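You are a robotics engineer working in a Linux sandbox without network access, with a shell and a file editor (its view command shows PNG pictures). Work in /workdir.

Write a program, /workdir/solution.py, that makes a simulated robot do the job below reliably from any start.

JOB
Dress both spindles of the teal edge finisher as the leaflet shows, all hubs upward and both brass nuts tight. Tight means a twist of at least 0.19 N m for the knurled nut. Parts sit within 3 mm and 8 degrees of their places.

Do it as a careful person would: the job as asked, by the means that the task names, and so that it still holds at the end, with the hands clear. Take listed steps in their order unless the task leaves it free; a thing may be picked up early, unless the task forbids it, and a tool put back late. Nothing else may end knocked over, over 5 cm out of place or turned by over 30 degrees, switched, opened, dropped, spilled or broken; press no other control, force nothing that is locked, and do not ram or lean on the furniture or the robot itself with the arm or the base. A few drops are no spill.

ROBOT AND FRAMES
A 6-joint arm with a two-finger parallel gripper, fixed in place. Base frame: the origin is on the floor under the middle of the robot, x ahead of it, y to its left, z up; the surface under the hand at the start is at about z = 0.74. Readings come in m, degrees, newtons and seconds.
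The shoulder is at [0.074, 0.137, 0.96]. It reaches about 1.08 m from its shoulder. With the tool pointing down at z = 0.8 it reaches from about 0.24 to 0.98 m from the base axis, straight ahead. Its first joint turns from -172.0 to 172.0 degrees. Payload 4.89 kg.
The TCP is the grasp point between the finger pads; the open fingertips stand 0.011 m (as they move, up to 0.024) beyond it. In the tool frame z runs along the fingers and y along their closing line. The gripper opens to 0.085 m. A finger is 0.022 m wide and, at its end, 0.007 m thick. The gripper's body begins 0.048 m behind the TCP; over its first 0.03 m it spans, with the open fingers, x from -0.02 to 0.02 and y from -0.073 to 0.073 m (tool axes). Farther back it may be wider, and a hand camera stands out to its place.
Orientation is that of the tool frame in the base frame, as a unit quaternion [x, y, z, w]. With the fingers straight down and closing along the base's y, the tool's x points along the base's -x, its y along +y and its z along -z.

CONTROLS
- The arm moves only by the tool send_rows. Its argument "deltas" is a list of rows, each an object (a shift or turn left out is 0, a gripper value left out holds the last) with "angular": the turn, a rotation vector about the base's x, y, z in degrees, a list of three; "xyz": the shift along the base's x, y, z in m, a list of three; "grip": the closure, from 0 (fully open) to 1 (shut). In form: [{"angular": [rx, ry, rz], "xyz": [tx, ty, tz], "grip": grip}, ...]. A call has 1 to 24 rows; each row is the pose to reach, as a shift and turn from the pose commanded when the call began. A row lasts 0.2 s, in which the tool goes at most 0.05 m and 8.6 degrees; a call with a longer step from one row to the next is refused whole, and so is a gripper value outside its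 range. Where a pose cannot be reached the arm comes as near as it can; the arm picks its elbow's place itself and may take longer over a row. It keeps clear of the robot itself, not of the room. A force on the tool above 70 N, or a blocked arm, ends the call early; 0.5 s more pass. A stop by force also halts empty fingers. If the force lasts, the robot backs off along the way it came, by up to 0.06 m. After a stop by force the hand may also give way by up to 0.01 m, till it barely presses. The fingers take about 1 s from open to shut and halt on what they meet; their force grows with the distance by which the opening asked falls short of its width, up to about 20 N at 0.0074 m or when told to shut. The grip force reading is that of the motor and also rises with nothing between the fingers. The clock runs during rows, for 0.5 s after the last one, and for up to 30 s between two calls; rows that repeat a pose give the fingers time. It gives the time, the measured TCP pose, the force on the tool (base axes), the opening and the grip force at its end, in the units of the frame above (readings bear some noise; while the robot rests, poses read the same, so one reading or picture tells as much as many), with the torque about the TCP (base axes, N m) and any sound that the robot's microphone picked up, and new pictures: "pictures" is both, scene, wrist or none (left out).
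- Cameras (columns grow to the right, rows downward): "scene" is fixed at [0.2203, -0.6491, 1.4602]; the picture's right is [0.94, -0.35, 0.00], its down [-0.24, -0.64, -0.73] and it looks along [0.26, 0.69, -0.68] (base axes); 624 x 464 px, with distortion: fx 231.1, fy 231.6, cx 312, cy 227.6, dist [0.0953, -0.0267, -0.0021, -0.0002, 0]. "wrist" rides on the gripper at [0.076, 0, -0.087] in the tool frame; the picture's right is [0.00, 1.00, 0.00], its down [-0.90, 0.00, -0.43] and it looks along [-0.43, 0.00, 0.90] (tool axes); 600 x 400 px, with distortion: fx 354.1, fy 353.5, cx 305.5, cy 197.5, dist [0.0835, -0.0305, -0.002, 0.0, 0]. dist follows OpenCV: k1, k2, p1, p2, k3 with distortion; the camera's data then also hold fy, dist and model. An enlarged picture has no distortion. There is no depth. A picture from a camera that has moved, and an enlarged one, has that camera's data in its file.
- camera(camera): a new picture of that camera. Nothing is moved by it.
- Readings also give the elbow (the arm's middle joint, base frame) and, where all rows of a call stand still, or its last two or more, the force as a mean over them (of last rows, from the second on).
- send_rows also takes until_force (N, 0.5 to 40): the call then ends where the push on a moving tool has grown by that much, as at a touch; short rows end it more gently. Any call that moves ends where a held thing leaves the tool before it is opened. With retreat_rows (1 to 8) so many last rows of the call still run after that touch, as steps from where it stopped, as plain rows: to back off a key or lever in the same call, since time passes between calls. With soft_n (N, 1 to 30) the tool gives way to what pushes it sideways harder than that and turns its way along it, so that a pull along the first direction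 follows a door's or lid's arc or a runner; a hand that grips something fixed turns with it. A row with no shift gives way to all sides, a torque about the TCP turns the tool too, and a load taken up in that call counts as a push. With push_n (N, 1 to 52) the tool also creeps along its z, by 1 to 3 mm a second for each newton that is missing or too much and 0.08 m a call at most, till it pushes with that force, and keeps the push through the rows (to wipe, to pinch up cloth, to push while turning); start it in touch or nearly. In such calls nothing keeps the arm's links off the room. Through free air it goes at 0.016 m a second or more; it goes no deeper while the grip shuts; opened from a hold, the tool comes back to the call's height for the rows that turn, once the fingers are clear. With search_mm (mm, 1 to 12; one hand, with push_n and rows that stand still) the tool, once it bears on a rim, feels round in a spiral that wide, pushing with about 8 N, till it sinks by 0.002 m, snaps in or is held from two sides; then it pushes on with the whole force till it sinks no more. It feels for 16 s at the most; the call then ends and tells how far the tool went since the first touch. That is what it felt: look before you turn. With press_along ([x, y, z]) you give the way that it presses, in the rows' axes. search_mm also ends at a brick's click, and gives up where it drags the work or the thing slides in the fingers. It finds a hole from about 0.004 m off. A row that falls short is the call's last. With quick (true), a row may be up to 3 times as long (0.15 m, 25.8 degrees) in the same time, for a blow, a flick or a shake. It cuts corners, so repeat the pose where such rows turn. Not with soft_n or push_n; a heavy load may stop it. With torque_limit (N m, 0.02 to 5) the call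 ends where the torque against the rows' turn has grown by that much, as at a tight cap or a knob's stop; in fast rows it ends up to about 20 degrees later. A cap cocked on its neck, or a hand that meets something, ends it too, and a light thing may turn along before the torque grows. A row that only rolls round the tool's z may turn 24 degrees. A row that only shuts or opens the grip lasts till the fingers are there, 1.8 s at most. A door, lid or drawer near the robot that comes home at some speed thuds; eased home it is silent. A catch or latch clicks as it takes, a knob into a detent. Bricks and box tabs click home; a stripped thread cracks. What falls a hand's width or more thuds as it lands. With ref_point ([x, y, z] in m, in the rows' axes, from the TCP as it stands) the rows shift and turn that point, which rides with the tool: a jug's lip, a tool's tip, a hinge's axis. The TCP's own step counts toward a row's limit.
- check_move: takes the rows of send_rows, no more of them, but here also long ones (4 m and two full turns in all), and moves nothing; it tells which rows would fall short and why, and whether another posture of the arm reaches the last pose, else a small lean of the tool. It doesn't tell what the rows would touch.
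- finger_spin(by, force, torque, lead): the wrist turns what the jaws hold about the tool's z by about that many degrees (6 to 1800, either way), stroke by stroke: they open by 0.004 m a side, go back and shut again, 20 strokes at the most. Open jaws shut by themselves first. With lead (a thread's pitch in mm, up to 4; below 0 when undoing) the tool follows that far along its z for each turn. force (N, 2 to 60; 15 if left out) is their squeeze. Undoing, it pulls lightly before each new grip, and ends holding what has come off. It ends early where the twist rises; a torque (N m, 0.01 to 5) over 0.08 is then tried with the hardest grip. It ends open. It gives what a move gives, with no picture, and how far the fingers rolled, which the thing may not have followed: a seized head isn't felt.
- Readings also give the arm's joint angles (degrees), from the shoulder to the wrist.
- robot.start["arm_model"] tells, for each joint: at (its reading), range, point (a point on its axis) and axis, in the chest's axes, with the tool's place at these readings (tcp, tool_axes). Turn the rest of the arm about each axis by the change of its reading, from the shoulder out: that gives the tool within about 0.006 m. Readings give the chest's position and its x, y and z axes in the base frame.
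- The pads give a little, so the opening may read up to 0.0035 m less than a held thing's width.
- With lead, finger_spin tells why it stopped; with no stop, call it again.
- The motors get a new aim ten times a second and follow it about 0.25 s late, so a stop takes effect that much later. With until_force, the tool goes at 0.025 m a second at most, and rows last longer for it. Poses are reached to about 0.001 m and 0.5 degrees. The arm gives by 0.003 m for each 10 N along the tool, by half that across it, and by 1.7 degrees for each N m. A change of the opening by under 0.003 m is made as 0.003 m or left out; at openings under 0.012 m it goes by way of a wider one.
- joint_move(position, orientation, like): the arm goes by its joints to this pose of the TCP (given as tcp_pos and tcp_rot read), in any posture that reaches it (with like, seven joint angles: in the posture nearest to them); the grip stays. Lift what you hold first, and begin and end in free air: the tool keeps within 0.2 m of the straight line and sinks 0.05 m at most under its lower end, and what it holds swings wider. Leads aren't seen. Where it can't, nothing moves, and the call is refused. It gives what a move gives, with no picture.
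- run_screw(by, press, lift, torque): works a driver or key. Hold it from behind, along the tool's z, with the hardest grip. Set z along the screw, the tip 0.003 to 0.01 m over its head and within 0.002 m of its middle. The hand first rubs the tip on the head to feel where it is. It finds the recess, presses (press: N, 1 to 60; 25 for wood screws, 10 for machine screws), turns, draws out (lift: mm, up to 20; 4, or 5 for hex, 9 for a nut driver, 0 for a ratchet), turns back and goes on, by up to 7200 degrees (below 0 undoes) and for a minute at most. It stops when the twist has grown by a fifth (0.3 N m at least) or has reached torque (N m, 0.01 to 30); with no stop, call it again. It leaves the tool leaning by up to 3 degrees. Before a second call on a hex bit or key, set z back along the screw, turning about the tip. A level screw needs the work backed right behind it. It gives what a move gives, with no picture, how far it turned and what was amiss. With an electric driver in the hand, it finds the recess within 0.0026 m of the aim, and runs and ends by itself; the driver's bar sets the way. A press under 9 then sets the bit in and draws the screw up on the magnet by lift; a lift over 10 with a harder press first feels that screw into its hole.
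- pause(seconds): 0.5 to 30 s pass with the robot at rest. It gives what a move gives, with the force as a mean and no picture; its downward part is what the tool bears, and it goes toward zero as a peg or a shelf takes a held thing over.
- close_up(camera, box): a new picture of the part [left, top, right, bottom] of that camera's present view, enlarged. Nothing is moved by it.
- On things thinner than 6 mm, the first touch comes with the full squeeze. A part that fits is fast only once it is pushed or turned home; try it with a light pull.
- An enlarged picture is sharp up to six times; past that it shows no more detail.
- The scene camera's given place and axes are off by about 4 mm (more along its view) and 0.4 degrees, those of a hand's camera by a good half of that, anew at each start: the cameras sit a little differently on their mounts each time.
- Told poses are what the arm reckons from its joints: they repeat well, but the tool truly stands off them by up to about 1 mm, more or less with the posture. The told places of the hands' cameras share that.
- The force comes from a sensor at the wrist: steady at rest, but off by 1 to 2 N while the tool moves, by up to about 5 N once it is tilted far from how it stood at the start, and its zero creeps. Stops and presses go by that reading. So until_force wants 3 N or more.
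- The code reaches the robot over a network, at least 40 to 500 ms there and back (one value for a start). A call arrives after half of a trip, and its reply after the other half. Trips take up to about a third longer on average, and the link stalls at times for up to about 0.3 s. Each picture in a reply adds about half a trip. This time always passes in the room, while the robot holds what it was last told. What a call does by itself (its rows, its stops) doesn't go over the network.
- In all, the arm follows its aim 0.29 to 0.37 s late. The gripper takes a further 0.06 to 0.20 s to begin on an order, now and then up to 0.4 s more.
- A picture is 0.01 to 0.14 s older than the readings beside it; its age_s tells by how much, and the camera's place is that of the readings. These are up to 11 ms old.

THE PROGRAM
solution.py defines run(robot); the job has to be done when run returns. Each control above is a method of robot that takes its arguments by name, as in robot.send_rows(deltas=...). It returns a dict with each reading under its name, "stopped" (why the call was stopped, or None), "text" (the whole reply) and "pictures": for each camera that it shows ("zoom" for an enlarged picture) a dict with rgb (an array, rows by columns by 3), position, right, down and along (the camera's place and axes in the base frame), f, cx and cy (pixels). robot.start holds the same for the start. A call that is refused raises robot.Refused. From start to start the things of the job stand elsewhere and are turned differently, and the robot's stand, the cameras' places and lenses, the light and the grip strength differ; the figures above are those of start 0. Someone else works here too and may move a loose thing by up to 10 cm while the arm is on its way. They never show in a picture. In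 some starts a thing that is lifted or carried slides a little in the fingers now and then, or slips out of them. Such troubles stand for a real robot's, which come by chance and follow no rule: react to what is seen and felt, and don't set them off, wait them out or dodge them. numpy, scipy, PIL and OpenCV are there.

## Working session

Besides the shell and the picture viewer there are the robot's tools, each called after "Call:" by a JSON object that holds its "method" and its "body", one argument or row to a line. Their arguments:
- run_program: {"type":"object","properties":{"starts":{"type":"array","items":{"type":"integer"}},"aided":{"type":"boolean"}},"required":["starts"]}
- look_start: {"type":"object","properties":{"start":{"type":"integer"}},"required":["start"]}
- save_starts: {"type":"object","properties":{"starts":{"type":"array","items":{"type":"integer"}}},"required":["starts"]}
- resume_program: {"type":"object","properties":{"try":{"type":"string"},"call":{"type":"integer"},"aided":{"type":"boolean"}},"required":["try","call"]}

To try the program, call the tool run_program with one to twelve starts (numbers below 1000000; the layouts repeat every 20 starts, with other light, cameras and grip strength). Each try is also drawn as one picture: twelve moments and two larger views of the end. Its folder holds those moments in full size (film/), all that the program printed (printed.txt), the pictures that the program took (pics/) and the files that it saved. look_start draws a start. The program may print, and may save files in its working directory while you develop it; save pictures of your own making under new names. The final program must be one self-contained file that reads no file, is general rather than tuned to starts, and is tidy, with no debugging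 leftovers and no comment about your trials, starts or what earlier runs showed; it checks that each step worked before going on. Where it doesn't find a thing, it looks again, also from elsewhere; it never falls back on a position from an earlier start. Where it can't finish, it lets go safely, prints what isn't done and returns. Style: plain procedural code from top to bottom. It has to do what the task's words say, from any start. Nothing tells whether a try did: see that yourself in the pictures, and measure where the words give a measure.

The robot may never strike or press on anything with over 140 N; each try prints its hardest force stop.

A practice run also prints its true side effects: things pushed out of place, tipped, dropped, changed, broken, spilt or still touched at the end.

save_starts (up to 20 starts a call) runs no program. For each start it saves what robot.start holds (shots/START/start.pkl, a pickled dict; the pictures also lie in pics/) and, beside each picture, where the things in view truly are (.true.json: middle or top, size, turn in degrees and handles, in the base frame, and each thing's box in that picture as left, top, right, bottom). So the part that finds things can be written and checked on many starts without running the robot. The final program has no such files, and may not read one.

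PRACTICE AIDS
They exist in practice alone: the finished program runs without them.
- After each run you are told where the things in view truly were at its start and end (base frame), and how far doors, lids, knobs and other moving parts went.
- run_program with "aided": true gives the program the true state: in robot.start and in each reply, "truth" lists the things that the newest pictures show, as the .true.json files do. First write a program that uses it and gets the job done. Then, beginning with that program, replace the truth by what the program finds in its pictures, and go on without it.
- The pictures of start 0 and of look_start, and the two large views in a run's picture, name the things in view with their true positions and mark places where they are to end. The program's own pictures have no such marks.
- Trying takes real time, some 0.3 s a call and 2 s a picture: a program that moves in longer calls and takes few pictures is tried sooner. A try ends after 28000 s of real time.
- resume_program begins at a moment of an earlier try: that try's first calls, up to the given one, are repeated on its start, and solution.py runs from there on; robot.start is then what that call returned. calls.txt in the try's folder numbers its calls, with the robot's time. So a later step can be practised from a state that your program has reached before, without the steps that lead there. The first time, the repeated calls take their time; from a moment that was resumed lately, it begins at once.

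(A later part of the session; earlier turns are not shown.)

```bash
cd /workdir && sed -n 420,900p dev/main.py
```

```text
    for chart in charts:
        note_parts(job, chart)
    for chart in charts:
        forget_gone_parts(job, chart)


def pulled_into_reach(pose):
    pose = np.array(pose, float)
    while not in_reach(pose) and np.linalg.norm(pose[:2] - SHOULDER[:2]) > 0.4:
        pose[:2] -= 0.005 * direction(bearing(pose))
    return pose


def height_map(job, leave_out=None):
    """How high things stand on each cell; 0 where the table is free."""
    heights = job.leaflet * (job.table + np.minimum(1.4 * CELL * np.cumsum(job.leaflet, 0) + 0.015, 0.27))
    blocks = [(on_housing(job, GRID), job.table + HOUSING_TOP + 0.003)]
    for side, spindle in job.spindles.items():
        distance, top = distance_from(spindle), job.table + FIRST_SEAT
        lug = spindle + 0.48 * (spindle - job.spindles['left' if side == 'right' else 'right'])
        blocks += [(distance < 0.008, job.table + TIP[side]), (distance < COLLAR_RADIUS, top),
                   (distance_from(lug) < 0.016, job.table + 0.01)]
        for part in (PARTS[kind] for kind in job.dressed[side]):
            blocks += [(distance < part.radius, top + part.disc), (distance < part.hub, top + part.height)]
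            top += part.height
    blocks += [(distance_from(entry.xy) < PARTS[entry.kind].radius + 0.004, entry.floor + PARTS[entry.kind].height)
               for entry in job.loose if entry.score > 0.4
               and (leave_out is None or np.linalg.norm(entry.xy - leave_out) > 0.025)]
    for mask, top in blocks:
        heights[mask] = np.maximum(heights[mask], top)
    return heights.astype(np.float32)


def free_spot(job):
    """A roomy place near the hand, within the stretch of table that the things stand on."""
    room = CELL * cv2.distanceTransform((height_map(job) == 0).astype(np.uint8), cv2.DIST_L2, 5)
    reach = distance_from(SHOULDER)
    allowed = ((GRID > job.bounds[0]) & (GRID < job.bounds[1])).all(2) & (reach > 0.42) & (reach < 0.8)
    merit = np.where(allowed, np.minimum(room, 0.15) - 0.03 * distance_from(job.pose), -1)
    return GRID[np.unravel_index(merit.argmax(), merit.shape)]


# ---------------------------------------------------------------- finding the finisher

def find_spindles(job, charts):
    """Takes the best pair of steel collars on teal for the spindles."""
    pairs = []
    for chart in charts:
        collars = [(along_sight(chart.view, point, job.table + COLLAR_LEVEL)[:2], score) for point, score
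                   in round_patches(chart, 'steel', chart.masks['teal'], 0.005, COLLAR_RADIUS + 0.002)]
        pairs += [(a[1] + b[1], a[0], b[0]) for a, b in combinations(collars, 2)
                  if abs(np.linalg.norm(a[0] - b[0]) - SPINDLE_GAP) < 0.012 and not job.leaflet[cells(a[0])]]
    if not pairs:
        raise Setback('the finisher is not to be seen')
    _, *best = max(pairs, key=lambda pair: pair[0])
    set_spindles(job, *sorted(best, key=lambda xy: -xy[1]))


def set_spindles(job, left, right):
    job.spindles = {'left': left, 'right': right}
    job.facing = np.degrees(np.arctan2(right[0] - left[0], left[1] - right[1]))


def feel_table(job):
    """Measures the table's height by a light touch."""
    spot = free_spot(job)
    move(job, [*spot, job.table + CARRY, bearing(spot), 0])
    move_to_height(job, job.table + 0.08, step=0.02)
    if move_to_height(job, job.table - 0.01, step=0.003, touch=4):
        raise Setback('no table under the hand')
    height = job.pose[2] - finger_reach(job.reading['gripper_width'])
    rise(job)
    if abs(height - job.table) > 0.012:
        raise Setback('something lies on the place for feeling the table')
    job.table = height


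def calibrate(job):
    """Sights both collars from several sides, and solves for their places and the camera mount's error."""
    level, sightings = job.table + COLLAR_LEVEL, []
    job.camera_error = np.zeros(6)
    for index, side in enumerate(job.spindles):
        centre = np.r_[job.spindles[side], level]
        for turn, ahead, height in [(0, 0.05, 0.33), (-100, 0, 0.2), (0, -0.07, 0.2), (100, 0, 0.2)][::(-1) ** index]:
            yaw = bearing(centre) + turn
            move(job, pulled_into_reach([*centre[:2] + ahead * direction(yaw), job.table + height, yaw, 0]))
            view = close_view(job, centre, COLLAR_RADIUS + 0.012)
            face, match = search_outline(view, circle(COLLAR_RADIUS), np.r_[centre, 0, 0, 0], 0.012)
            face, share = fit_outline(view, circle(COLLAR_RADIUS), face, rise_by=0.005)
            if match > 0.4 and share > 0.5:
                sightings.append((view, index, project(view, face[:3])))

    def misfit(unknown):
        errors = [unknown[:3] / 0.002, unknown[3:6] / 0.004]
        for view, which, pixel in sightings:
            point = np.r_[unknown[6 + 2 * which:8 + 2 * which], level]
            per_pixel = np.linalg.norm(point - view.position) / view.focal
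            errors.append((project(corrected(view, unknown[:6]), point) - pixel) * per_pixel / 0.00015)
        return np.concatenate(errors)

    if len(sightings) < 7:
        raise Setback('the collars of the spindles are not seen well')
    solution = least_squares(misfit, np.r_[np.zeros(6), job.spindles['left'], job.spindles['right']], x_scale=0.001)
    left, right = solution.x[6:8], solution.x[8:]
    if abs(solution.fun[6:]).max() > 6 or abs(np.linalg.norm(left - right) - SPINDLE_GAP) > 0.002:
        raise Setback('the sightings of the collars disagree')
    job.camera_error = solution.x[:6]
    set_spindles(job, left, right)


def get_bearings(job):
    for attempt in range(3):
        try:
            charts = sweep(job, attempt)
            for chart in charts:
                note_leaflet(job, chart)
            find_spindles(job, charts)
            list_parts(job, charts)
            places = [*job.spindles.values(), *(entry.xy for entry in job.loose if entry.score > 0.55)]
            job.bounds = np.min(places, 0), np.max(places, 0)
            feel_table(job)
            calibrate(job)
            return
        except Setback as setback:
            print('Looking again:', setback)
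    raise Setback('the finisher could not be located')


# ---------------------------------------------------------------- picking up

def find_part(job, kind):
    """Looks closely at a loose part of this kind. Returns its entry and its top face."""
    sweeps = 0
    for _ in range(10):
        entry = max((entry for entry in job.loose if entry.kind == kind),
                    key=lambda entry: entry.score - 0.2 * entry.misses, default=None)
        if entry is None or entry.score - 0.2 * entry.misses < 0.2:
            if sweeps == 3:
                break
            list_parts(job, sweep(job, sweeps))
            sweeps += 1
            continue
        aim = entry.xy
        yaw = bearing(aim) + [0, 70, -70][entry.misses % 3]
        move(job, pulled_into_reach([*aim, job.table + CARRY, yaw, 0]))
        set_opening(job, FULL_OPENING)
        list_parts(job, [colour_chart(job)])
        if any(entry is other for other in job.loose):
            face = measure_bore(job, kind, np.r_[entry.xy, entry.floor + PARTS[kind].height], 0.009)
            if face is not None:
                entry.xy = face[:2]
                return entry, face
            entry.misses += 1
    raise Setback(f'no {kind} is to be seen')


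def hand_points(opening):
    """Points on the underside of the hand, in the tool frame."""
    tip, half = finger_reach(opening), opening / 2
    outline = [(0.011, half, tip), (0.011, half + 0.007, tip), (0.012, half + 0.012, tip - 0.02),
               (0.018, half + 0.024, tip - 0.032), (0.02, half + 0.035, tip - 0.045), (0.02, 0.073, -PALM),
               (0.02, 0.045, -PALM), (0.02, 0.015, -PALM)]
    points = [(a * x, b * y, z) for x, y, z in outline for a in (-1, 0, 1) for b in (-1, 1)]
    points += [(x, y, -0.068) for x in (-0.06, -0.045, 0.05, 0.065, 0.08, 0.095) for y in (-0.018, 0, 0.018)]
    points += [(*radius * direction(angle), z) for radius, z in ((0.04, -0.075), (0.05, -0.14), (0.07, -0.19))
               for angle in range(0, 360, 15)]
    return np.array(points)


def grasp_pose(kind, xy, floor, yaw, tilt):
    """The pose that has the hub between the pads and their lowest corner at the part's grip height."""
    part, slope = PARTS[kind], np.radians(abs(tilt))
    edge = 0.011 * (1 if tilt >= 0 else -1)
    inset = np.clip(0.002 / max(np.tan(slope), 1e-6), 0.0025, 0.011 * np.cos(slope))
    corner = np.r_[xy - np.sign(edge) * inset * direction(yaw), floor + part.grip]
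    return np.r_[corner - orientation(yaw, tilt).apply([edge, 0, finger_reach(2 * part.hub)]), yaw, tilt]


def plan_grasp(job, entry):
    """The grasp that is in reach, keeps best clear of everything else and is upright if it can be."""
    heights = height_map(job, leave_out=entry.xy)
    margins = [(cv2.dilate(heights, disc_kernel(0, margin)), penalty) for margin, penalty
               in ((0.002, 3000), (0.005, 300), (0.008, 60), (0.012, 15), (0.02, 10))]
    hand, plans = hand_points(2 * PARTS[entry.kind].hub + 0.012), []
    for tilt in (0, 10, 20, 27, 33, 39, 45, -10, -20, -30):
        for turn in range(-165, 151, 10):
            pose = grasp_pose(entry.kind, entry.xy, entry.floor, bearing(entry.xy) + turn + 5, tilt)
            if not (in_reach(pose) and in_reach(np.r_[pose[:2], job.table + CARRY, pose[3:]])):
                continue
            points = np.vstack([pose[:3] + orientation(*pose[3:]).apply(hand), wrist_joint(pose)[0] - [0, 0, 0.07]])
            cost = sum(penalty for layer, penalty in margins if (layer[cells(points)] > points[:, 2]).any())
            plans.append((cost + 100 * (tilt != 0) + abs(tilt) + 0.1 * abs(turn), pose))
    if not plans:
        raise Setback(f'the {entry.kind} is out of reach')
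    return min(plans, key=lambda plan: plan[0])[1]


def pick_up(job, kind):
    """Lifts a loose part. Returns its bore's turn against the hand."""
    part = PARTS[kind]
    entry, face = find_part(job, kind)
    pose = plan_grasp(job, entry)
    move(job, np.r_[pose[:2], job.table + CARRY, pose[3:]])
    set_opening(job, 2 * part.hub + 0.012)
    if not move(job, pose, step=0.005, touch=5) and job.pose[2] > pose[2] + 0.002:
        raise Setback(f'the hand met something on its way to the {kind}')
    if pose[4] == 0:
        face = measure_bore(job, kind, face[:3], 0.005)
        if face is None:
            raise Setback(f'the {kind} is not between the fingers')
        move(job, job.pose + np.r_[face[:2] - job.reading['tcp_pos'][:2], 0, 0, 0])
    set_opening(job, 0)
    if not holds(job, kind):
        raise Setback(f'the fingers did not close on the {kind}')
    job.loose = [other for other in job.loose if np.linalg.norm(other.xy - entry.xy) > 0.025]
    job.held = SimpleNamespace(kind=kind, drop=job.reading['tcp_pos'][2] - entry.floor, spin=face[5] - pose[3])
    rise(job)


def let_go(job):
    set_opening(job, job.reading['gripper_width'] + 0.013)
    job.held = None


def put_down(job):
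    """Sets the held part on a free spot of the table."""
    held, spot = job.held, free_spot(job)
    rise(job)
    offset = grasp_pose(held.kind, np.zeros(2), 0, bearing(spot), job.pose[4])[:2]
    move(job, [*spot + offset, job.table + CARRY, bearing(spot), job.pose[4]])
    move_to_height(job, job.table + held.drop + 0.06, step=0.02)
    if move_to_height(job, job.table + held.drop - 0.012, step=0.003, touch=4):
        raise Setback(f'the {held.kind} did not come to rest on the table')
    let_go(job)
    job.loose.append(SimpleNamespace(kind=held.kind, xy=spot, floor=job.table, score=2.0, misses=0))
    rise(job)


# ---------------------------------------------------------------- dressing a spindle

def seat_height(job, side):
    return job.table + FIRST_SEAT + sum(PARTS[kind].height for kind in job.dressed[side])


def measure_held(job):
    """The top face of the part in the fingers."""
    kind = job.held.kind
    top = np.array(job.reading['tcp_pos']) + [0, 0, PARTS[kind].height - job.held.drop]
    view = close_view(job, top, 0.02)
    guesses = [search_outline(view, bore(kind), np.r_[top - [0, 0, sag], job.pose[3], pitch, 0], 0.008)
               for sag in (0, 0.005) for pitch in (0, -8, 8)]
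    face, match = max(guesses, key=lambda guess: guess[1])
    face, share = fit_outline(view, bore(kind), face, rise_by=0.004, pitch_by=8)
    if match < 0.4 or share < 0.6:
        raise Setback(f'the {kind} does not sit well in the fingers')
    return face


def line_up(job, side):
    """Brings the held part level over a spindle, with its bore turned to suit."""
    held, spindle = job.held, job.spindles[side]
    yaw = bearing(spindle)
    if held.kind != 'nut':
        yaw += wrap(job.facing - held.spin - yaw, 60)
    move(job, [*spindle, job.table + CARRY, yaw, job.pose[4]])
    for _ in range(4):
        face = measure_held(job)
        held.drop = job.reading['tcp_pos'][2] - face[2] + PARTS[held.kind].height
        turn = 0 if held.kind == 'nut' else wrap(job.facing - face[3] - face[5], 60)
        lean = face[4] if abs(face[4]) > 1.5 else 0
        move(job, job.pose + np.r_[spindle - face[:2], 0, turn, lean])
        if abs(turn) < 2 and lean == 0:
            return
    raise Setback(f'the {held.kind} keeps shifting in the fingers')


def slide_on(job, side):
    """Lowers the lined-up part down the spindle, trying other turns where the hexagon holds it up."""
    held, tip, yaw = job.held, job.table + TIP[side], job.pose[3]
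    rest = tip - 0.0055 if held.kind == 'nut' else seat_height(job, side)
    lowest = max(rest + held.drop - 0.004, tip - PALM + 0.003)
    for turn in (7, -7, 14, -14, 21, -21, 28, -28, None):
        move_to_height(job, lowest, step=0.003, touch=5)
        if job.pose[2] < max(rest + held.drop + 0.0025, lowest + 0.001):
            return
        if job.pose[2] - held.drop > tip - 0.004 or turn is None:
            raise Setback(f'the {held.kind} does not go on the spindle')
        move_to_height(job, job.pose[2] + 0.002)
        move(job, np.r_[job.pose[:3], yaw + turn, job.pose[4]])


def tighten(job, side):
    """Runs the nut that rests on the spindle's tip down until it is tight."""
    let_go(job)
    move(job, [*job.spindles[side], job.pose[2], job.pose[3], 0])
    for _ in range(5):
        job.reading = job.robot.finger_spin(by=1080, lead=NUT_PITCH, torque=NUT_TWIST, force=20)
        take_over_pose(job)
        if 'rose to the torque' in (job.reading['stopped'] or ''):
            return
    raise Setback('the nut does not come tight')


def height_on_spindle(job, kind, side):
    """The height of the underside of a part of this kind on the spindle, or None."""
    part, spindle, seat = PARTS[kind], job.spindles[side], seat_height(job, side)
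    yaw = bearing(spindle)
    move(job, [*spindle - 0.03 * direction(yaw), job.table + CARRY, yaw, 0])
    set_opening(job, FULL_OPENING)
    view = close_view(job, np.r_[spindle, seat + part.height], 0.04)
    return seat


def dress(job, kind, side):
    for _ in range(8):
        try:
            if job.held is None:
                pick_up(job, kind)
            if job.pose[4] != 0:
                put_down(job)
                continue
            line_up(job, side)
            slide_on(job, side)
            if kind == 'nut':
                tighten(job, side)
            else:
                let_go(job)
            rise(job)
            height = height_on_spindle(job, kind, side)
            if height is not None and abs(height - seat_height(job, side)) < 0.002:
                job.dressed[side].append(kind)
                return
        except Setback as setback:
            print('Trying again:', setback)
            back_off(job)
    raise Setback(f'the {kind} could not be fitted on the {side} spindle')


def back_off(job):
    """Leaves the hand empty and raised."""
    if job.held is not None and holds(job, job.held.kind):
        rise(job)
        put_down(job)
    else:
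        let_go(job)
        rise(job)


def run(robot):
    job = SimpleNamespace(robot=robot, reading=robot.start, table=0.74, camera_error=np.zeros(6), held=None,
                          leaflet=np.zeros(GRID.shape[:2], np.uint8), loose=[], to_do=list(STEPS),
                          dressed={'left': [], 'right': []})
    take_over_pose(job)
    job.camera = as_view(robot.start['pictures']['wrist'])
    job.camera.position = job.rotation.inv().apply(job.camera.position - job.pose[:3])
    job.camera.axes = job.rotation.inv().apply(job.camera.axes)
    try:
        get_bearings(job)
        while job.to_do:
            dress(job, *job.to_do[0])
            job.to_do.pop(0)
        print('Both spindles are dressed and both nuts are tight.')
    except Setback as setback:
        print('Stopped:', setback)
        print('Not done:', ', '.join(f'{kind} ({side})' for kind, side in job.to_do))
```

```bash
cd /workdir && cat dev/hooks.py dev/build.sh dev/pics.py dev/sheet.py dev/t1.py dev/t2.py dev/det.py
```

```text
# ---- development hooks
import time as _time, pickle as _pickle, traceback as _tb
_N=[0]; _TRUTH=[None]
def _f(v):
    if isinstance(v,np.ndarray): return str(np.round(v,4).tolist())
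    if isinstance(v,(float,np.floating)): return f'{v:.4f}'
    if isinstance(v,(tuple,list)): return '('+', '.join(_f(x) for x in v)+')'
    if isinstance(v,SimpleNamespace): return '{'+', '.join(f'{k}={_f(x)}' for k,x in vars(v).items() if k in('kind','xy','score','floor','drop','spin'))+'}'
    return str(v)
def _trace(name,args=True):
    g=globals()[name]
    def w(*a,**k):
        r=g(*a,**k)
        print(f'  [{_N[0]}] {name}',_f([x for x in a if isinstance(x,str)]) if args else '','->',_f(r))
        return r
    globals()[name]=w
for _n in ('fit_outline','plan_grasp','free_spot','height_on_spindle','measure_held','find_part'): _trace(_n)
_so=search_outline
def search_outline(*a,**k):
    r=_so(*a,**k); print(f'  [{_N[0]}] search {_f(r)}'); return r
class _Robot:
    def __init__(s,r): s.r=r; s.start=r.start; s.Refused=r.Refused
    def __getattr__(s,n):
        def call(**k):
            _N[0]+=1
            r=getattr(s.r,n)(**k)
            if r.get('truth') and n in('camera','close_up'):
                _TRUTH[0]=r['truth']
                if n=='close_up': print(f'  [{_N[0]}] truth',[(t['name'],t['centre'],t['yaw'],t['tilt']) for t in r['truth'] if 'centre' in t and t['name']!='leaflet'][:4])
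            if n=='finger_spin': print(f'  [{_N[0]}] spin',' | '.join(l for l in r['text'].split('\n') if not l.startswith(('joint','elbow','chest','tcp_rot'))))
            elif n=='send_rows' and (r['stopped'] or r.get('sound') or 'until_force' in k or 'grip' in k['deltas'][0]):
                print(f"  [{_N[0]}] t={r['t']} p={r['tcp_pos']} F={r['contact_force']} T={r['wrist_torque']} w={r['gripper_width']} g={r['grasp_force']}",(r['stopped'] or '').replace("the force on the tool changed by as much as was asked; the commanded pose now lies on the row's line, as far along as the tool got",'TOUCH'),r.get('sound') or '')
            return r
        return call
_dress=dress
def dress(job,kind,side):
    print('=====',kind,side,'t',job.reading['t'],'call',_N[0]); return _dress(job,kind,side)
_gb=get_bearings
def get_bearings(job):
    _gb(job)
    print('table',_f(job.table),'spindles',_f(list(job.spindles.values())),'facing',_f(job.facing),'err',_f(job.camera_error),'bounds',_f(job.bounds))
    for e in job.loose: print('   ',_f(e))
    _pickle.dump({k:v for k,v in vars(job).items() if k not in('robot','camera','reading')},open('job.pkl','wb'))
_run=run
def run(robot):
    try: _run(_Robot(robot))
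    except Exception: print(_tb.format_exc())
#!/bin/sh
cd /workdir
if [ "$1" = final ]; then cp dev/main.py solution.py; else cat dev/main.py dev/hooks.py > solution.py; fi
python3 -c "import ast;ast.parse(open('solution.py').read())" && wc -l solution.py
import glob,sys
def files(d):
    calls=[l.split() for l in open(d+'/calls.txt')]
    out={}
    for name,suffix in (('close_up','zoom'),('camera','wrist')):
        fs=sorted((f for f in glob.glob(f'{d}/pics/*_{suffix}.png') if not f.endswith('000_wrist.png')),key=lambda f:int(f.split('/')[-1].split('_')[0]))
        ns=[int(c[0]) for c in calls if c[-1]==name]
        out.update(zip(ns[len(ns)-len(fs):],fs))
    return out
if __name__=='__main__':
    F=files(glob.glob('runs/'+sys.argv[1]+'*')[0] if not sys.argv[1].startswith('runs') else sys.argv[1]); print(*[F[int(n)] for n in sys.argv[2:]])
import cv2,glob,sys,numpy as np
def sheet(files,out,cols=3,size=(600,400)):
    ims=[]
    for f in files:
        im=cv2.resize(cv2.imread(f),size,interpolation=cv2.INTER_AREA)
        cv2.putText(im,'/'.join(f.split('/')[-3::2]),(5,20),0,0.5,(0,0,255),1)
        ims.append(im)
    while len(ims)%cols: ims.append(ims[0]*0)
    cv2.imwrite(out,np.vstack([np.hstack(ims[i:i+cols]) for i in range(0,len(ims),cols)]))
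if __name__=='__main__':
    sheet(sys.argv[3:],sys.argv[1],int(sys.argv[2]))
import sys,glob,json,time,pickle; sys.path.insert(0,'dev')
from main import *
def pic(f):
    c=json.load(open(f.replace('.png','.json'))); c['rgb']=cv2.imread(f)[:,:,::-1].copy(); return c
if __name__=='__main__':
    np.set_printoptions(precision=4,suppress=True,linewidth=150)
    for n,kind,xy in [('003','flange',[0.669,0.329]),('008','bristle wheel',[0.793,0.29]),('013','burnisher',[0.508,0.22]),('018','cotton wheel',[0.509,-0.079]),('023','felt wheel',[0.64,-0.257]),('027','spacer',[0.839,-0.142]),('032','nut',[0.57,0.051])]:
        v=as_view(pic(f'runs/005_start0/pics/{n}_zoom.png')); t=time.time()
        f,m=search_outline(v,bore(kind),np.r_[xy,0.74+PARTS[kind].height,0,0,0],0.009)
        print(kind,f,round(m,2),*fit_outline(v,bore(kind),f),fit_outline(v,bore(kind),f,0.004,8)[0],round(time.time()-t,2))
    for n,kind,k in [('011','flange',0),('031','flange',1),('051','bristle wheel',0),('071','burnisher',0),('089','cotton wheel',1),('109','felt wheel',1),('127','spacer',1)]:
        v=as_view(pic(f'runs/008_start0/pics/{n}_zoom.png')); p=PARTS[kind]
        top=np.r_[[[0.7173,0.1252],[0.7174,-0.0247]][k],0.95-finger_reach(2*p.hub)-p.grip+p.height]
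        f,m=search_outline(v,bore(kind),np.r_[top,0,0,0],0.008)
        print(kind,f,round(m,2),*fit_outline(v,bore(kind),f),*fit_outline(v,bore(kind),f,0.004,8))
    for k,f in enumerate(sorted(glob.glob('runs/007_start0/pics/*zoom.png'))[:10]):
        v=as_view(pic(f)); t=time.time()
        f,m=search_outline(v,circle(COLLAR_RADIUS),np.r_[[[0.716,0.126,0.7925],[0.716,-0.0245,0.7925]][k//5],0,0,0],0.012)
        print(f,round(m,2),*fit_outline(v,circle(COLLAR_RADIUS),f,0.005),round(time.time()-t,2))
    for pose in ([0.95,0,0.77,0,0],[0.97,0,0.77,0,0],[0.93,0,0.965,0,0],[0.96,-0.49,0.78,-28,30],[0.96,-0.49,0.78,-28,25]): print(wrist_joint(np.array(pose)))
import sys,glob,json,time,pickle,re; sys.path.insert(0,'dev')
from main import *
from t1 import pic
from pics import files
np.set_printoptions(precision=2,suppress=True,linewidth=170)
for d in sys.argv[1:]:
    job=pickle.load(open(d+'/job.pkl','rb')); err=job['camera_error']; print(d,job['table'],err*1000)
    kind=None; lines=open(d+'/printed.txt').read().split('\n'); last=None
    for i,l in enumerate(lines):
        if l.startswith('====='): kind=' '.join(l.split()[1:-5])
        m=re.match(r'\s+\[(\d+)\] fit_outline \(\) -> \((\[.*\]), ([\d.]+)',l)
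        if m and kind and kind!='nut':
            n=int(m[1]); f=np.array(eval(m[2])); v=corrected(as_view(pic(files(d)[n])),err)
            if f[2]>0.8: continue
            g,s=fit_outline(v,bore(kind),f,0.01,0)
            what='hover' if v.position[2]>0.95 else 'near '
            if what=='hover': last=f
            print(f'  {n:3d} {kind:14s}',what,'free-fixed',(g-f)[:3]*1000,round(s,2),m[3],'' if what=='hover' else ('near-hover along/across',(f-last)[:2]@direction(np.degrees(np.arctan2(v.axes[2,1],v.axes[2,0]))+np.array([0,90])).T*1000))
import sys,glob,pickle,time; sys.path.insert(0,'dev')
from geo import *
CELL=0.002
CORNER=np.array([0.2,-0.8])
GRID=CORNER+CELL*np.stack(np.mgrid[0:520,0:750],-1)
COLOURS={
 'table':(0.0,0.0,0.0,0.25,0.025),
 'steel':(-0.1,-0.07,0.12,0.3,0.04),
 'white':(0.3,-0.03,0.07,0.08,0.03),
 'dark':(-1.1,0.06,0.05,0.3,0.07),
 'yellow':(-0.3,0.15,-0.8,0.4,0.2),
 'red':(-0.85,0.36,0.0,0.3,0.12),
 'blue':(-0.5,-0.4,0.62,0.4,0.17),
 'teal':(-0.35,-0.64,0.15,0.4,0.14),
 'wood':(0.0,0.2,-0.17,0.3,0.07)}
PARTS={'steel flange':(0.024,0.008,'steel',0.004),'bristle wheel':(0.05,0.026,'dark',0.018),'grooved burnisher':(0.024,0.008,'red',0.028),'cotton wheel':(0.05,0.026,'yellow',0.016),
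'felt wheel':(0.045,0.026,'white',0.014),'spacer':(0.013,0.007,'blue',0.012),'knurled nut':(0.017,0.006,'yellow',0.016)}
def classify(c,z):
    P=np.dstack([GRID,np.full(GRID.shape[:2],z)])
    d=(P-c['position'])@axes(c).T
    x,y=d[...,0]/d[...,2],d[...,1]/d[...,2]
    uv=project(c,P).astype(np.float32)
    ok=(d[...,2]>0.7*np.linalg.norm(d,axis=-1))&(uv[...,0]>1)&(uv[...,0]<598)&(uv[...,1]>1)&(uv[...,1]<398)
    ok&=(y<0.14)|(abs(x)<0.3)
    img=cv2.remap(cv2.GaussianBlur(c['rgb'].astype(np.float32),(0,0),0.8),uv[...,0],uv[...,1],cv2.INTER_LINEAR)
    L=np.log(cv2.GaussianBlur(img,(0,0),0.7)+6)
    f=np.dstack([L.mean(2),L[...,0]-L[...,1],L[...,2]-L[...,1]])
    m=np.median(f[ok&(f[...,2]<0)&(abs(f[...,1])<0.15)],0)
    t=(ok&(np.hypot(f[...,1]-m[1],f[...,2]-m[2])<0.05)&(abs(f[...,0]-m[0])<0.6)).astype(np.float32)
    w=cv2.GaussianBlur(t,(0,0),20)[...,None]
    f-=(cv2.GaussianBlur(f*t[...,None],(0,0),20)+0.002*m)/(w+0.002)
    cost=[((f[...,0]-l)/sl)**2+((f[...,1]-a)**2+(f[...,2]-b)**2)/sc**2+2*np.log(sl*sc*sc) for l,a,b,sl,sc in COLOURS.values()]
    k=np.argmin(cost,0)
    return {n:ok&(k==i) for i,n in enumerate(COLOURS)},ok,np.where(ok,k,-1),img
def share(mask,ok,r0,r1):
    n=int(r1/CELL)+1
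    r=CELL*np.hypot(*np.mgrid[-n:n+1,-n:n+1])
    K=((r>=r0)&(r<=r1)).astype(np.float32); K/=K.sum()
    seen=cv2.filter2D(ok.astype(np.float32),-1,K)
    return cv2.filter2D(mask.astype(np.float32),-1,K)/np.maximum(seen,0.75)
def peaks(s,lim,r):
    s=cv2.GaussianBlur(s,(0,0),1.5); out=[]
    while s.max()>lim:
        i=np.unravel_index(s.argmax(),s.shape); out.append((GRID[i],float(s[i])))
        s[np.linalg.norm(GRID-GRID[i],axis=-1)<r]=0
    return out
def detect(c):
    M,ok,k,img=classify(c,0.756); out=[]
    for n,(r,r0,col,h) in PARTS.items():
        own=M[col]|M['white'] if col=='steel' else M[col]
        s=share(own,ok,r0,r-0.002)*share(M['table']|M['teal']*0>0,ok,r+0.004,r+0.014)
        out+=[(n,)+p for p in peaks(s,0.2,2*r)]
    return out,k,img,ok
if __name__=='__main__':
    import collections
    good=collections.defaultdict(list); bad=collections.defaultdict(list)
    pal=np.array([[200,190,160],[120,140,170],[255,255,255],[30,30,30],[255,220,0],[170,30,30],[0,0,255],[0,150,150],[230,150,90],[0,0,0]],np.uint8)
    for d in sorted(glob.glob('runs/01[12]_start1*')):
        T=pickle.load(open(d+'/truth.pkl','rb')); vis=[]
        for f in sorted(glob.glob(d+'/pics/*wrist.png')):
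            c=load(f); t0=time.time(); out,k,img,ok=detect(c); vis.append(pal[k])
            for n,xy,s in out:
                e=min([np.linalg.norm(xy-t['centre'][:2]) for t in T if t['name']==n]+[1])
                if e<0.02: good[n].append((s,e))
                else: bad[n].append((round(s,2),f[5:17],f[-13:-10],xy.round(2).tolist()))
            for t in T:
                if t['name'] in PARTS:
                    kk=np.linalg.norm(GRID-t['centre'][:2],axis=-1)<t['size'][0]/2
                    if ok[kk].all() and not any(n==t['name'] and np.linalg.norm(xy-t['centre'][:2])<0.02 and s>0.4 for n,xy,s in out): print('weak',f,t['name'],t['centre'],[round(s,2) for n,xy,s in out if n==t['name']])
        if d[-3:] in('107','101'): cv2.imwrite(f'dev/o{d[-3:]}.png',np.vstack([np.hstack(vis[1:4]),np.hstack(vis[4:])])[:,:,::-1])
    print(time.time()-t0)
    for n in PARTS:
        g=np.array(good[n]); print(n,len(g),np.percentile(g[:,0],[0,5,25,50]).round(2),np.percentile(g[:,1],[50,95,100]).round(4),sorted(bad[n])[::-1][:5],len(bad[n]))
```

View /workdir/start0/pics/000_wrist.png

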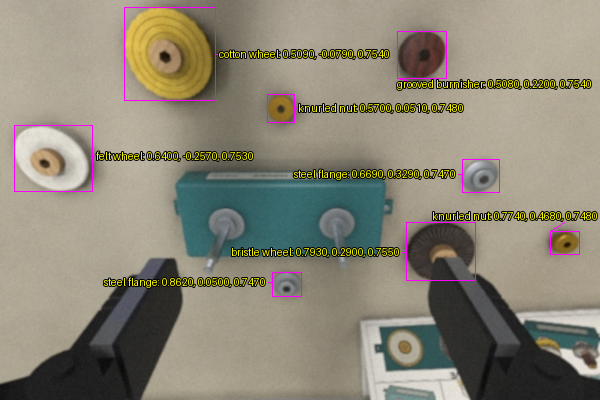

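```bash
cd /workdir && ls runs/013_start207 runs/013_start207/film | head -50; grep -v "search (" runs/013_start207/printed.txt | cut -c1-260 | head -130
```

```text
runs/013_start207:
calls.txt
film
film.png
job.pkl
pics
printed.txt
solution.py

runs/013_start207/film:
00_0s.png
01_20s.png
02_48s.png
03_71s.png
04_94s.png
05_112s.png
06_149s.png
07_181s.png
08_215s.png
09_254s.png
10_308s.png
11_349s.png
  [1] t=1.0 p=[0.3552, -0.4311, 1.0664] F=[0.0, 0.0, -0.1] T=[0.01, 0.0, 0.0] w=0.0852 g=0.0  
  [20] free_spot () -> [0.644, -0.282]
  [23] t=48.4 p=[0.6444, -0.2817, 0.7507] F=[0.3, 0.2, 0.7] T=[-0.04, 0.04, 0.02] w=0.0852 g=0.5 stopped in row 24: TOUCH 
  [26] truth [('steel flange', [0.818, 0.384, 0.747], 138.0, 0), ('bristle wheel', [0.792, 0.261, 0.755], -33.0, 0), ('grooved burnisher', [0.643, 0.17, 0.754], 122.0, 0), ('steel flange', [0.653, 0.027, 0.747], 125.0, 0)]
  [26] fit_outline () -> ([0.8176, 0.0265, 0.7921, 0.0, 0.0, 0.0], 0.8833)
  [28] truth [('steel flange', [0.818, 0.384, 0.747], 138.0, 0), ('bristle wheel', [0.792, 0.261, 0.755], -33.0, 0), ('grooved burnisher', [0.643, 0.17, 0.754], 122.0, 0), ('steel flange', [0.653, 0.027, 0.747], 125.0, 0)]
  [28] fit_outline () -> ([0.8191, 0.0253, 0.7926, 0.0, 0.0, 0.0], 0.9500)
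  [30] truth [('steel flange', [0.818, 0.384, 0.747], 138.0, 0), ('bristle wheel', [0.792, 0.261, 0.755], -33.0, 0), ('grooved burnisher', [0.643, 0.17, 0.754], 122.0, 0), ('steel flange', [0.653, 0.027, 0.747], 125.0, 0)]
  [30] fit_outline () -> ([0.8174, 0.0269, 0.7934, 0.0, 0.0, 0.0], 0.9500)
  [32] truth [('steel flange', [0.818, 0.384, 0.747], 138.0, 0), ('bristle wheel', [0.792, 0.261, 0.755], -33.0, 0), ('grooved burnisher', [0.643, 0.17, 0.754], 122.0, 0), ('steel flange', [0.653, 0.027, 0.747], 125.0, 0)]
  [32] fit_outline () -> ([0.8168, 0.0249, 0.7923, 0.0, 0.0, 0.0], 0.9667)
  [34] truth [('steel flange', [0.818, 0.384, 0.747], 138.0, 0), ('bristle wheel', [0.792, 0.261, 0.755], -33.0, 0), ('grooved burnisher', [0.643, 0.17, 0.754], 122.0, 0), ('steel flange', [0.653, 0.027, 0.747], 125.0, 0)]
  [34] fit_outline () -> ([0.8166, -0.1252, 0.7925, 0.0, 0.0, 0.0], 0.9833)
  [36] truth [('steel flange', [0.818, 0.384, 0.747], 138.0, 0), ('bristle wheel', [0.792, 0.261, 0.755], -33.0, 0), ('grooved burnisher', [0.643, 0.17, 0.754], 122.0, 0), ('steel flange', [0.653, 0.027, 0.747], 125.0, 0)]
  [36] fit_outline () -> ([0.8177, -0.1234, 0.7929, 0.0, 0.0, 0.0], 1.0000)
  [38] truth [('steel flange', [0.818, 0.384, 0.747], 138.0, 0), ('bristle wheel', [0.792, 0.261, 0.755], -33.0, 0), ('grooved burnisher', [0.643, 0.17, 0.754], 122.0, 0), ('steel flange', [0.653, 0.027, 0.747], 125.0, 0)]
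  [38] fit_outline () -> ([0.8192, -0.1251, 0.7925, 0.0, 0.0, 0.0], 0.9167)
  [40] truth [('steel flange', [0.818, 0.384, 0.747], 138.0, 0), ('bristle wheel', [0.792, 0.261, 0.755], -33.0, 0), ('grooved burnisher', [0.643, 0.17, 0.754], 122.0, 0), ('steel flange', [0.653, 0.027, 0.747], 125.0, 0)]
  [40] fit_outline () -> ([0.818, -0.1235, 0.7922, 0.0, 0.0, 0.0], 0.9000)
table 0.7394 spindles ([0.8179, 0.0253], [0.8179, -0.1249]) facing -0.0003 err [-0.0006, -0.0001, 0.001, -0.0003, 0.0032, -0.0027] bounds ([0.6425, -0.5087], [0.9941, 0.3836])
    {kind=flange, xy=[0.4172, -0.4635], floor=0.7400, score=0.3558}
    {kind=spacer, xy=[0.7354, -0.5087], floor=0.7400, score=0.8597}
    {kind=cotton wheel, xy=[0.9567, -0.4853], floor=0.7400, score=0.8105}
    {kind=flange, xy=[0.6501, 0.0274], floor=0.7400, score=0.9356}
    {kind=flange, xy=[0.7651, 0.0459], floor=0.7400, score=0.4503}
    {kind=flange, xy=[0.7631, -0.1143], floor=0.7400, score=0.4459}
    {kind=flange, xy=[0.2858, -0.0379], floor=0.7400, score=0.3843}
    {kind=nut, xy=[0.7852, 0.1471], floor=0.7400, score=0.8918}
    {kind=flange, xy=[0.8168, 0.3836], floor=0.7400, score=0.9196}
    {kind=flange, xy=[0.4131, 0.3671], floor=0.7400, score=0.3698}
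    {kind=burnisher, xy=[0.6425, 0.1718], floor=0.7400, score=0.8731}
    {kind=bristle wheel, xy=[0.7928, 0.2621], floor=0.7400, score=0.9470}
    {kind=bristle wheel, xy=[0.3905, 0.5013], floor=0.7400, score=0.4720}
    {kind=flange, xy=[0.761, -0.065], floor=0.7400, score=0.3029}
    {kind=flange, xy=[0.7631, -0.0848], floor=0.7400, score=0.2967}
    {kind=nut, xy=[0.8675, -0.0723], floor=0.7900, score=0.5145}
    {kind=flange, xy=[0.761, -0.0157], floor=0.7400, score=0.3029}
    {kind=felt wheel, xy=[0.9941, -0.177], floor=0.7400, score=0.8871}
    {kind=flange, xy=[1.2546, -0.515], floor=0.7400, score=0.4455}
    {kind=flange, xy=[1.2547, -0.1777], floor=0.7400, score=0.4322}
    {kind=flange, xy=[1.2546, -0.4205], floor=0.7400, score=0.3402}
    {kind=flange, xy=[1.2546, -0.3403], floor=0.7400, score=0.3339}
    {kind=nut, xy=[0.9103, -0.0783], floor=0.7400, score=0.8306}
    {kind=flange, xy=[1.2547, -0.2271], floor=0.7400, score=0.4037}
    {kind=flange, xy=[1.2547, -0.0564], floor=0.7400, score=0.3251}
    {kind=flange, xy=[1.2547, 0.0073], floor=0.7400, score=0.3251}
===== flange left t 84.2 call 40
  [42] t=88.4 p=[0.6502, 0.0268, 0.9642] F=[0.5, -0.2, -0.3] T=[0.02, 0.06, 0.01] w=0.0852 g=0.0  
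  [44] truth [('steel flange', [0.818, 0.384, 0.747], 138.0, 0), ('bristle wheel', [0.792, 0.261, 0.755], -33.0, 0), ('grooved burnisher', [0.643, 0.17, 0.754], 122.0, 0), ('steel flange', [0.653, 0.027, 0.747], 125.0, 0)]
  [44] fit_outline () -> ([0.6534, 0.0268, 0.7534, 0.0, 0.0, -25.1764], 1.0000)
  [44] find_part (flange) -> ({kind=flange, xy=[0.6534, 0.0268], floor=0.7394, score=0.9356}, [0.6534, 0.0268, 0.7534, 0.0, 0.0, -25.1764])
  [44] plan_grasp () -> [0.6534, 0.0268, 0.769, 2.5898, 0.0]
  [46] t=93.7 p=[0.6532, 0.0266, 0.9642] F=[0.0, 0.3, 0.0] T=[-0.07, -0.02, -0.01] w=0.0396 g=0.1  
  [47] t=99.4 p=[0.6537, 0.0268, 0.8472] F=[1.0, -0.2, -0.1] T=[0.03, 0.13, 0.02] w=0.0396 g=0.2  
  [48] t=103.7 p=[0.6536, 0.0265, 0.7689] F=[0.2, -0.3, 0.7] T=[0.02, 0.04, 0.02] w=0.0396 g=0.0  
  [49] truth [('steel flange', [0.818, 0.384, 0.747], 138.0, 0), ('bristle wheel', [0.792, 0.261, 0.755], -33.0, 0), ('grooved burnisher', [0.643, 0.17, 0.754], 122.0, 0), ('steel flange', [0.653, 0.027, 0.747], 125.0, 0)]
  [49] fit_outline () -> ([0.6526, 0.0275, 0.7534, 0.0, 0.0, -24.0259], 0.7593)
  [51] t=107.2 p=[0.6527, 0.0276, 0.7691] F=[1.1, -0.4, 0.1] T=[0.0, 0.13, 0.0] w=0.0279 g=31.5  
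  [54] truth [('steel flange', [0.818, 0.384, 0.747], 138.0, 0), ('bristle wheel', [0.792, 0.261, 0.755], -33.0, 0), ('grooved burnisher', [0.643, 0.17, 0.754], 122.0, 0), ('steel flange', [0.818, 0.025, 0.942], 149.0, 0)]
  [54] fit_outline () -> ([0.819, 0.0261, 0.9474, 26.6154, -0.0982, -27.4528], 1.0000)
  [54] measure_held () -> [0.819, 0.0261, 0.9474, 26.6154, -0.0982, -27.4528]
  [56] t=119.7 p=[0.817, 0.0247, 0.8933] F=[-0.2, -0.1, -0.7] T=[0.06, 0.04, 0.0] w=0.0279 g=31.9  
  [57] t=124.3 p=[0.8169, 0.0247, 0.8432] F=[-0.1, 0.0, -0.9] T=[-0.02, -0.01, 0.01] w=0.0279 g=31.4  
  [58] t=125.6 p=[0.817, 0.0247, 0.8433] F=[0.2, -0.1, 0.1] T=[0.0, 0.03, 0.01] w=0.0411 g=0.0  
  [61] t=131.6 p=[0.7882, 0.0239, 0.9644] F=[1.1, -0.8, 0.4] T=[0.11, 0.15, -0.01] w=0.0852 g=0.2  
  [62] truth [('steel flange', [0.818, 0.384, 0.747], 138.0, 0), ('bristle wheel', [0.792, 0.261, 0.755], -33.0, 0), ('grooved burnisher', [0.643, 0.17, 0.754], 122.0, 0), ('steel flange', [0.817, 0.025, 0.809], 150.0, 0)]
  [62] height_on_spindle (flange, left) -> 0.8014
===== flange right t 131.6 call 62
  [64] t=138.1 p=[0.8168, 0.3837, 0.9644] F=[0.4, -0.7, 0.2] T=[0.1, 0.05, -0.01] w=0.0852 g=0.0  
  [66] truth [('steel flange', [0.818, 0.384, 0.747], 138.0, 0), ('bristle wheel', [0.792, 0.261, 0.755], -33.0, 0), ('grooved burnisher', [0.643, 0.17, 0.754], 122.0, 0), ('steel flange', [0.817, 0.025, 0.809], 150.0, 0)]
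  [66] fit_outline () -> ([0.8184, 0.3841, 0.7534, 0.0, 0.0, -11.9578], 1.0000)
  [66] find_part (flange) -> ({kind=flange, xy=[0.8184, 0.3841], floor=0.7394, score=0.9242}, [0.8184, 0.3841, 0.7534, 0.0, 0.0, -11.9578])
  [66] plan_grasp () -> [0.8184, 0.3841, 0.769, 26.8582, 0.0]
  [68] t=143.1 p=[0.8183, 0.3833, 0.9645] F=[0.6, -0.5, 0.1] T=[0.05, 0.09, 0.01] w=0.0396 g=0.0  
  [69] t=148.8 p=[0.8187, 0.3837, 0.8471] F=[1.1, -0.2, -0.1] T=[0.03, 0.15, 0.02] w=0.0396 g=0.1  
  [70] t=153.2 p=[0.819, 0.3838, 0.7689] F=[0.2, -0.2, 0.4] T=[0.01, 0.03, 0.01] w=0.0396 g=0.0  
  [71] truth [('steel flange', [0.818, 0.384, 0.747], 138.0, 0), ('bristle wheel', [0.792, 0.261, 0.755], -33.0, 0), ('grooved burnisher', [0.643, 0.17, 0.754], 122.0, 0), ('steel flange', [0.817, 0.025, 0.809], 150.0, 0)]
  [71] fit_outline () -> ([0.8176, 0.3842, 0.7534, 0.0, 0.0, -12.4786], 0.9630)
  [73] t=156.4 p=[0.8171, 0.3845, 0.7693] F=[0.7, -0.4, 0.0] T=[0.09, 0.12, -0.01] w=0.0276 g=32.0  
  [76] truth [('steel flange', [0.818, -0.125, 0.942], 91.0, 0), ('bristle wheel', [0.792, 0.261, 0.755], -33.0, 0), ('grooved burnisher', [0.643, 0.17, 0.754], 122.0, 0), ('steel flange', [0.817, 0.025, 0.809], 150.0, 0)]
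  [76] fit_outline () -> ([0.8188, -0.124, 0.9475, -20.6635, -0.211, 21.3818], 1.0000)
  [76] measure_held () -> [0.8188, -0.124, 0.9475, -20.6635, -0.211, 21.3818]
  [78] t=170.0 p=[0.817, -0.1256, 0.9073] F=[0.4, -0.6, -1.8] T=[0.06, 0.05, -0.01] w=0.0276 g=31.8 stopped in row 22: TOUCH 
  [81] t=175.5 p=[0.8169, -0.1254, 0.8845] F=[0.6, 0.5, -1.3] T=[0.03, 0.1, -0.02] w=0.0276 g=31.6 stopped in row 11: TOUCH 
  [84] t=180.8 p=[0.8171, -0.1252, 0.8716] F=[0.3, 0.2, -0.9] T=[0.07, 0.16, 0.0] w=0.0276 g=31.2 stopped in row 8: TOUCH 
  [87] t=185.2 p=[0.8174, -0.1251, 0.873] F=[0.7, -0.4, -0.5] T=[0.11, 0.17, -0.16] w=0.0279 g=31.5 stopped in row 3: TOUCH 
  [90] t=189.8 p=[0.8171, -0.1254, 0.8752] F=[1.2, -0.8, -0.9] T=[0.06, 0.11, 0.19] w=0.0279 g=30.9 stopped in row 3: TOUCH 
  [93] t=194.6 p=[0.8175, -0.1253, 0.8769] F=[1.7, -0.5, 0.2] T=[0.09, 0.15, -0.12] w=0.0276 g=32.0 stopped in row 3: TOUCH 
  [96] t=199.7 p=[0.8174, -0.1256, 0.8787] F=[0.4, -0.8, -0.4] T=[0.07, 0.07, 0.11] w=0.0279 g=32.1 stopped in row 3: TOUCH 
  [99] t=205.0 p=[0.8172, -0.1252, 0.8808] F=[0.3, 0.2, 0.7] T=[-0.06, 0.07, -0.19] w=0.0279 g=32.3 stopped in row 3: TOUCH 
  [102] t=210.6 p=[0.817, -0.1253, 0.8828] F=[0.0, -0.2, 0.6] T=[0.06, 0.04, 0.14] w=0.0276 g=31.7 stopped in row 3: TOUCH 
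Trying again: the flange does not go on the spindle
  [103] free_spot () -> [0.716, -0.328]
  [106] t=223.0 p=[0.7161, -0.3276, 0.7694] F=[0.6, -0.3, 0.0] T=[0.05, 0.05, 0.0] w=0.0279 g=32.0 stopped in row 24: TOUCH 
  [107] t=224.5 p=[0.7161, -0.3276, 0.7694] F=[0.5, -0.5, -0.4] T=[0.07, 0.06, 0.01] w=0.0408 g=0.0  
  [110] t=230.3 p=[0.7164, -0.3278, 0.9645] F=[0.6, -0.6, -0.6] T=[0.08, 0.08, -0.01] w=0.0852 g=0.1  
  [112] truth [('steel flange', [0.716, -0.327, 0.747], 104.0, 0), ('bristle wheel', [0.792, 0.261, 0.755], -33.0, 0), ('grooved burnisher', [0.643, 0.17, 0.754], 122.0, 0), ('steel flange', [0.817, 0.025, 0.809], 150.0, 0)]
  [112] fit_outline () -> ([0.7165, -0.3269, 0.7534, 0.0, 0.0, 14.0357], 1.0000)
  [112] find_part (flange) -> ({kind=flange, xy=[0.7165, -0.3269], floor=0.7394, score=2.0000}, [0.7165, -0.3269, 0.7534, 0.0, 0.0, 14.0357])
  [112] plan_grasp () -> [0.7165, -0.3269, 0.769, -26.4724, 0.0]
  [114] t=235.3 p=[0.7165, -0.3268, 0.9645] F=[0.3, -0.2, -0.1] T=[0.01, 0.04, -0.01] w=0.0399 g=0.0  
  [115] t=241.0 p=[0.7167, -0.3271, 0.8468] F=[0.4, -0.4, -0.3] T=[0.04, 0.07, 0.01] w=0.0399 g=0.0  
  [116] t=245.3 p=[0.7163, -0.3271, 0.7694] F=[0.4, -0.4, -0.3] T=[0.06, 0.06, 0.01] w=0.0399 g=0.1  
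  [117] truth [('steel flange', [0.716, -0.327, 0.747], 104.0, 0), ('bristle wheel', [0.792, 0.261, 0.755], -33.0, 0), ('grooved burnisher', [0.643, 0.17, 0.754], 122.0, 0), ('steel flange', [0.817, 0.025, 0.809], 150.0, 0)]
  [117] fit_outline () -> ([0.7162, -0.3265, 0.7534, 0.0, 0.0, 15.4779], 0.6667)
  [119] t=248.8 p=[0.7172, -0.3265, 0.7694] F=[0.2, -0.4, 0.1] T=[-0.01, 0.08, 0.0] w=0.0279 g=31.6  
  [122] truth [('steel flange', [0.818, -0.125, 0.942], 148.0, 0), ('bristle wheel', [0.792, 0.261, 0.755], -33.0, 0), ('grooved burnisher', [0.643, 0.17, 0.754], 122.0, 0), ('steel flange', [0.817, 0.025, 0.809], 150.0, 0)]
  [122] fit_outline () -> ([0.8184, -0.1245, 0.9474, 18.0493, -0.3114, -19.5101], 1.0000)
  [122] measure_held () -> [0.8184, -0.1245, 0.9474, 18.0493, -0.3114, -19.5101]
  [124] t=261.8 p=[0.8178, -0.1254, 0.8931] F=[0.5, -0.4, -0.5] T=[0.05, 0.07, 0.02] w=0.0279 g=31.8  
  [125] t=265.7 p=[0.8176, -0.1253, 0.8514] F=[1.1, -0.2, -0.9] T=[0.0, 0.16, 0.02] w=0.0279 g=31.5  
  [126] t=267.2 p=[0.8176, -0.1252, 0.8514] F=[0.8, -0.2, -0.2] T=[0.0, 0.13, 0.02] w=0.0408 g=0.1  
  [129] t=273.4 p=[0.7882, -0.1202, 0.9643] F=[0.6, -0.2, -0.3] T=[0.03, 0.1, 0.0] w=0.0852 g=0.0  
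  [130] truth [('steel flange', [0.817, -0.125, 0.809], 150.0, 0), ('bristle wheel', [0.792, 0.261, 0.755], -33.0, 0), ('grooved burnisher', [0.643, 0.17, 0.754], 122.0, 0), ('steel flange', [0.817, 0.025, 0.809], 150.0, 0)]
  [130] height_on_spindle (flange, right) -> 0.8014
===== bristle wheel left t 273.4 call 130
  [132] t=278.0 p=[0.7925, 0.262, 0.9646] F=[0.2, -1.0, 0.3] T=[0.12, 0.02, 0.01] w=0.0852 g=0.0  
  [134] truth [('steel flange', [0.817, -0.125, 0.809], 150.0, 0), ('bristle wheel', [0.792, 0.261, 0.755], -33.0, 0), ('grooved burnisher', [0.643, 0.17, 0.754], 122.0, 0), ('steel flange', [0.817, 0.025, 0.809], 150.0, 0)]
  [134] fit_outline () -> ([0.7928, 0.2606, 0.7694, 0.0, 0.0, -2.7353], 1.0000)
  [134] find_part (bristle wheel) -> ({kind=bristle wheel, xy=[0.7928, 0.2606], floor=0.7394, score=0.9477}, [0.7928, 0.2606, 0.7694, 0.0, 0.0, -2.7353])
  [134] plan_grasp () -> [0.7928, 0.2606, 0.7824, 19.5771, 0.0]
  [136] t=282.6 p=[0.7924, 0.2605, 0.9644] F=[0.7, -0.3, 0.1] T=[0.04, 0.11, -0.01] w=0.0483 g=0.1  
  [137] t=288.4 p=[0.7927, 0.2606, 0.8462] F=[-0.1, 0.1, 0.5] T=[-0.03, -0.01, 0.0] w=0.048 g=0.0  
  [138] t=292.2 p=[0.7928, 0.2607, 0.7829] F=[0.3, -0.3, 0.2] T=[0.03, 0.03, 0.02] w=0.048 g=0.0  
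  [139] truth [('steel flange', [0.817, -0.125, 0.809], 150.0, 0), ('bristle wheel', [0.792, 0.261, 0.755], -33.0, 0), ('grooved burnisher', [0.643, 0.17, 0.754], 122.0, 0), ('steel flange', [0.817, 0.025, 0.809], 150.0, 0)]
  [139] fit_outline () -> ([0.7919, 0.2606, 0.7694, 0.0, 0.0, -3.5748], 0.7963)
  [141] t=295.4 p=[0.7921, 0.2601, 0.7827] F=[0.3, 0.2, 0.7] T=[-0.05, 0.05, 0.01] w=0.0357 g=31.9  
  [144] truth [('steel flange', [0.817, -0.125, 0.809], 150.0, 0), ('bristle wheel', [0.818, 0.025, 0.936], -29.0, 0), ('grooved burnisher', [0.643, 0.17, 0.754], 122.0, 0), ('steel flange', [0.817, 0.025, 0.809], 150.0, 0)]
  [144] fit_outline () -> ([0.819, 0.0258, 0.9497, 23.1516, 0.0029, -22.5203], 1.0000)
  [144] measure_held () -> [0.819, 0.0258, 0.9497, 23.1516, 0.0029, -22.5203]
```

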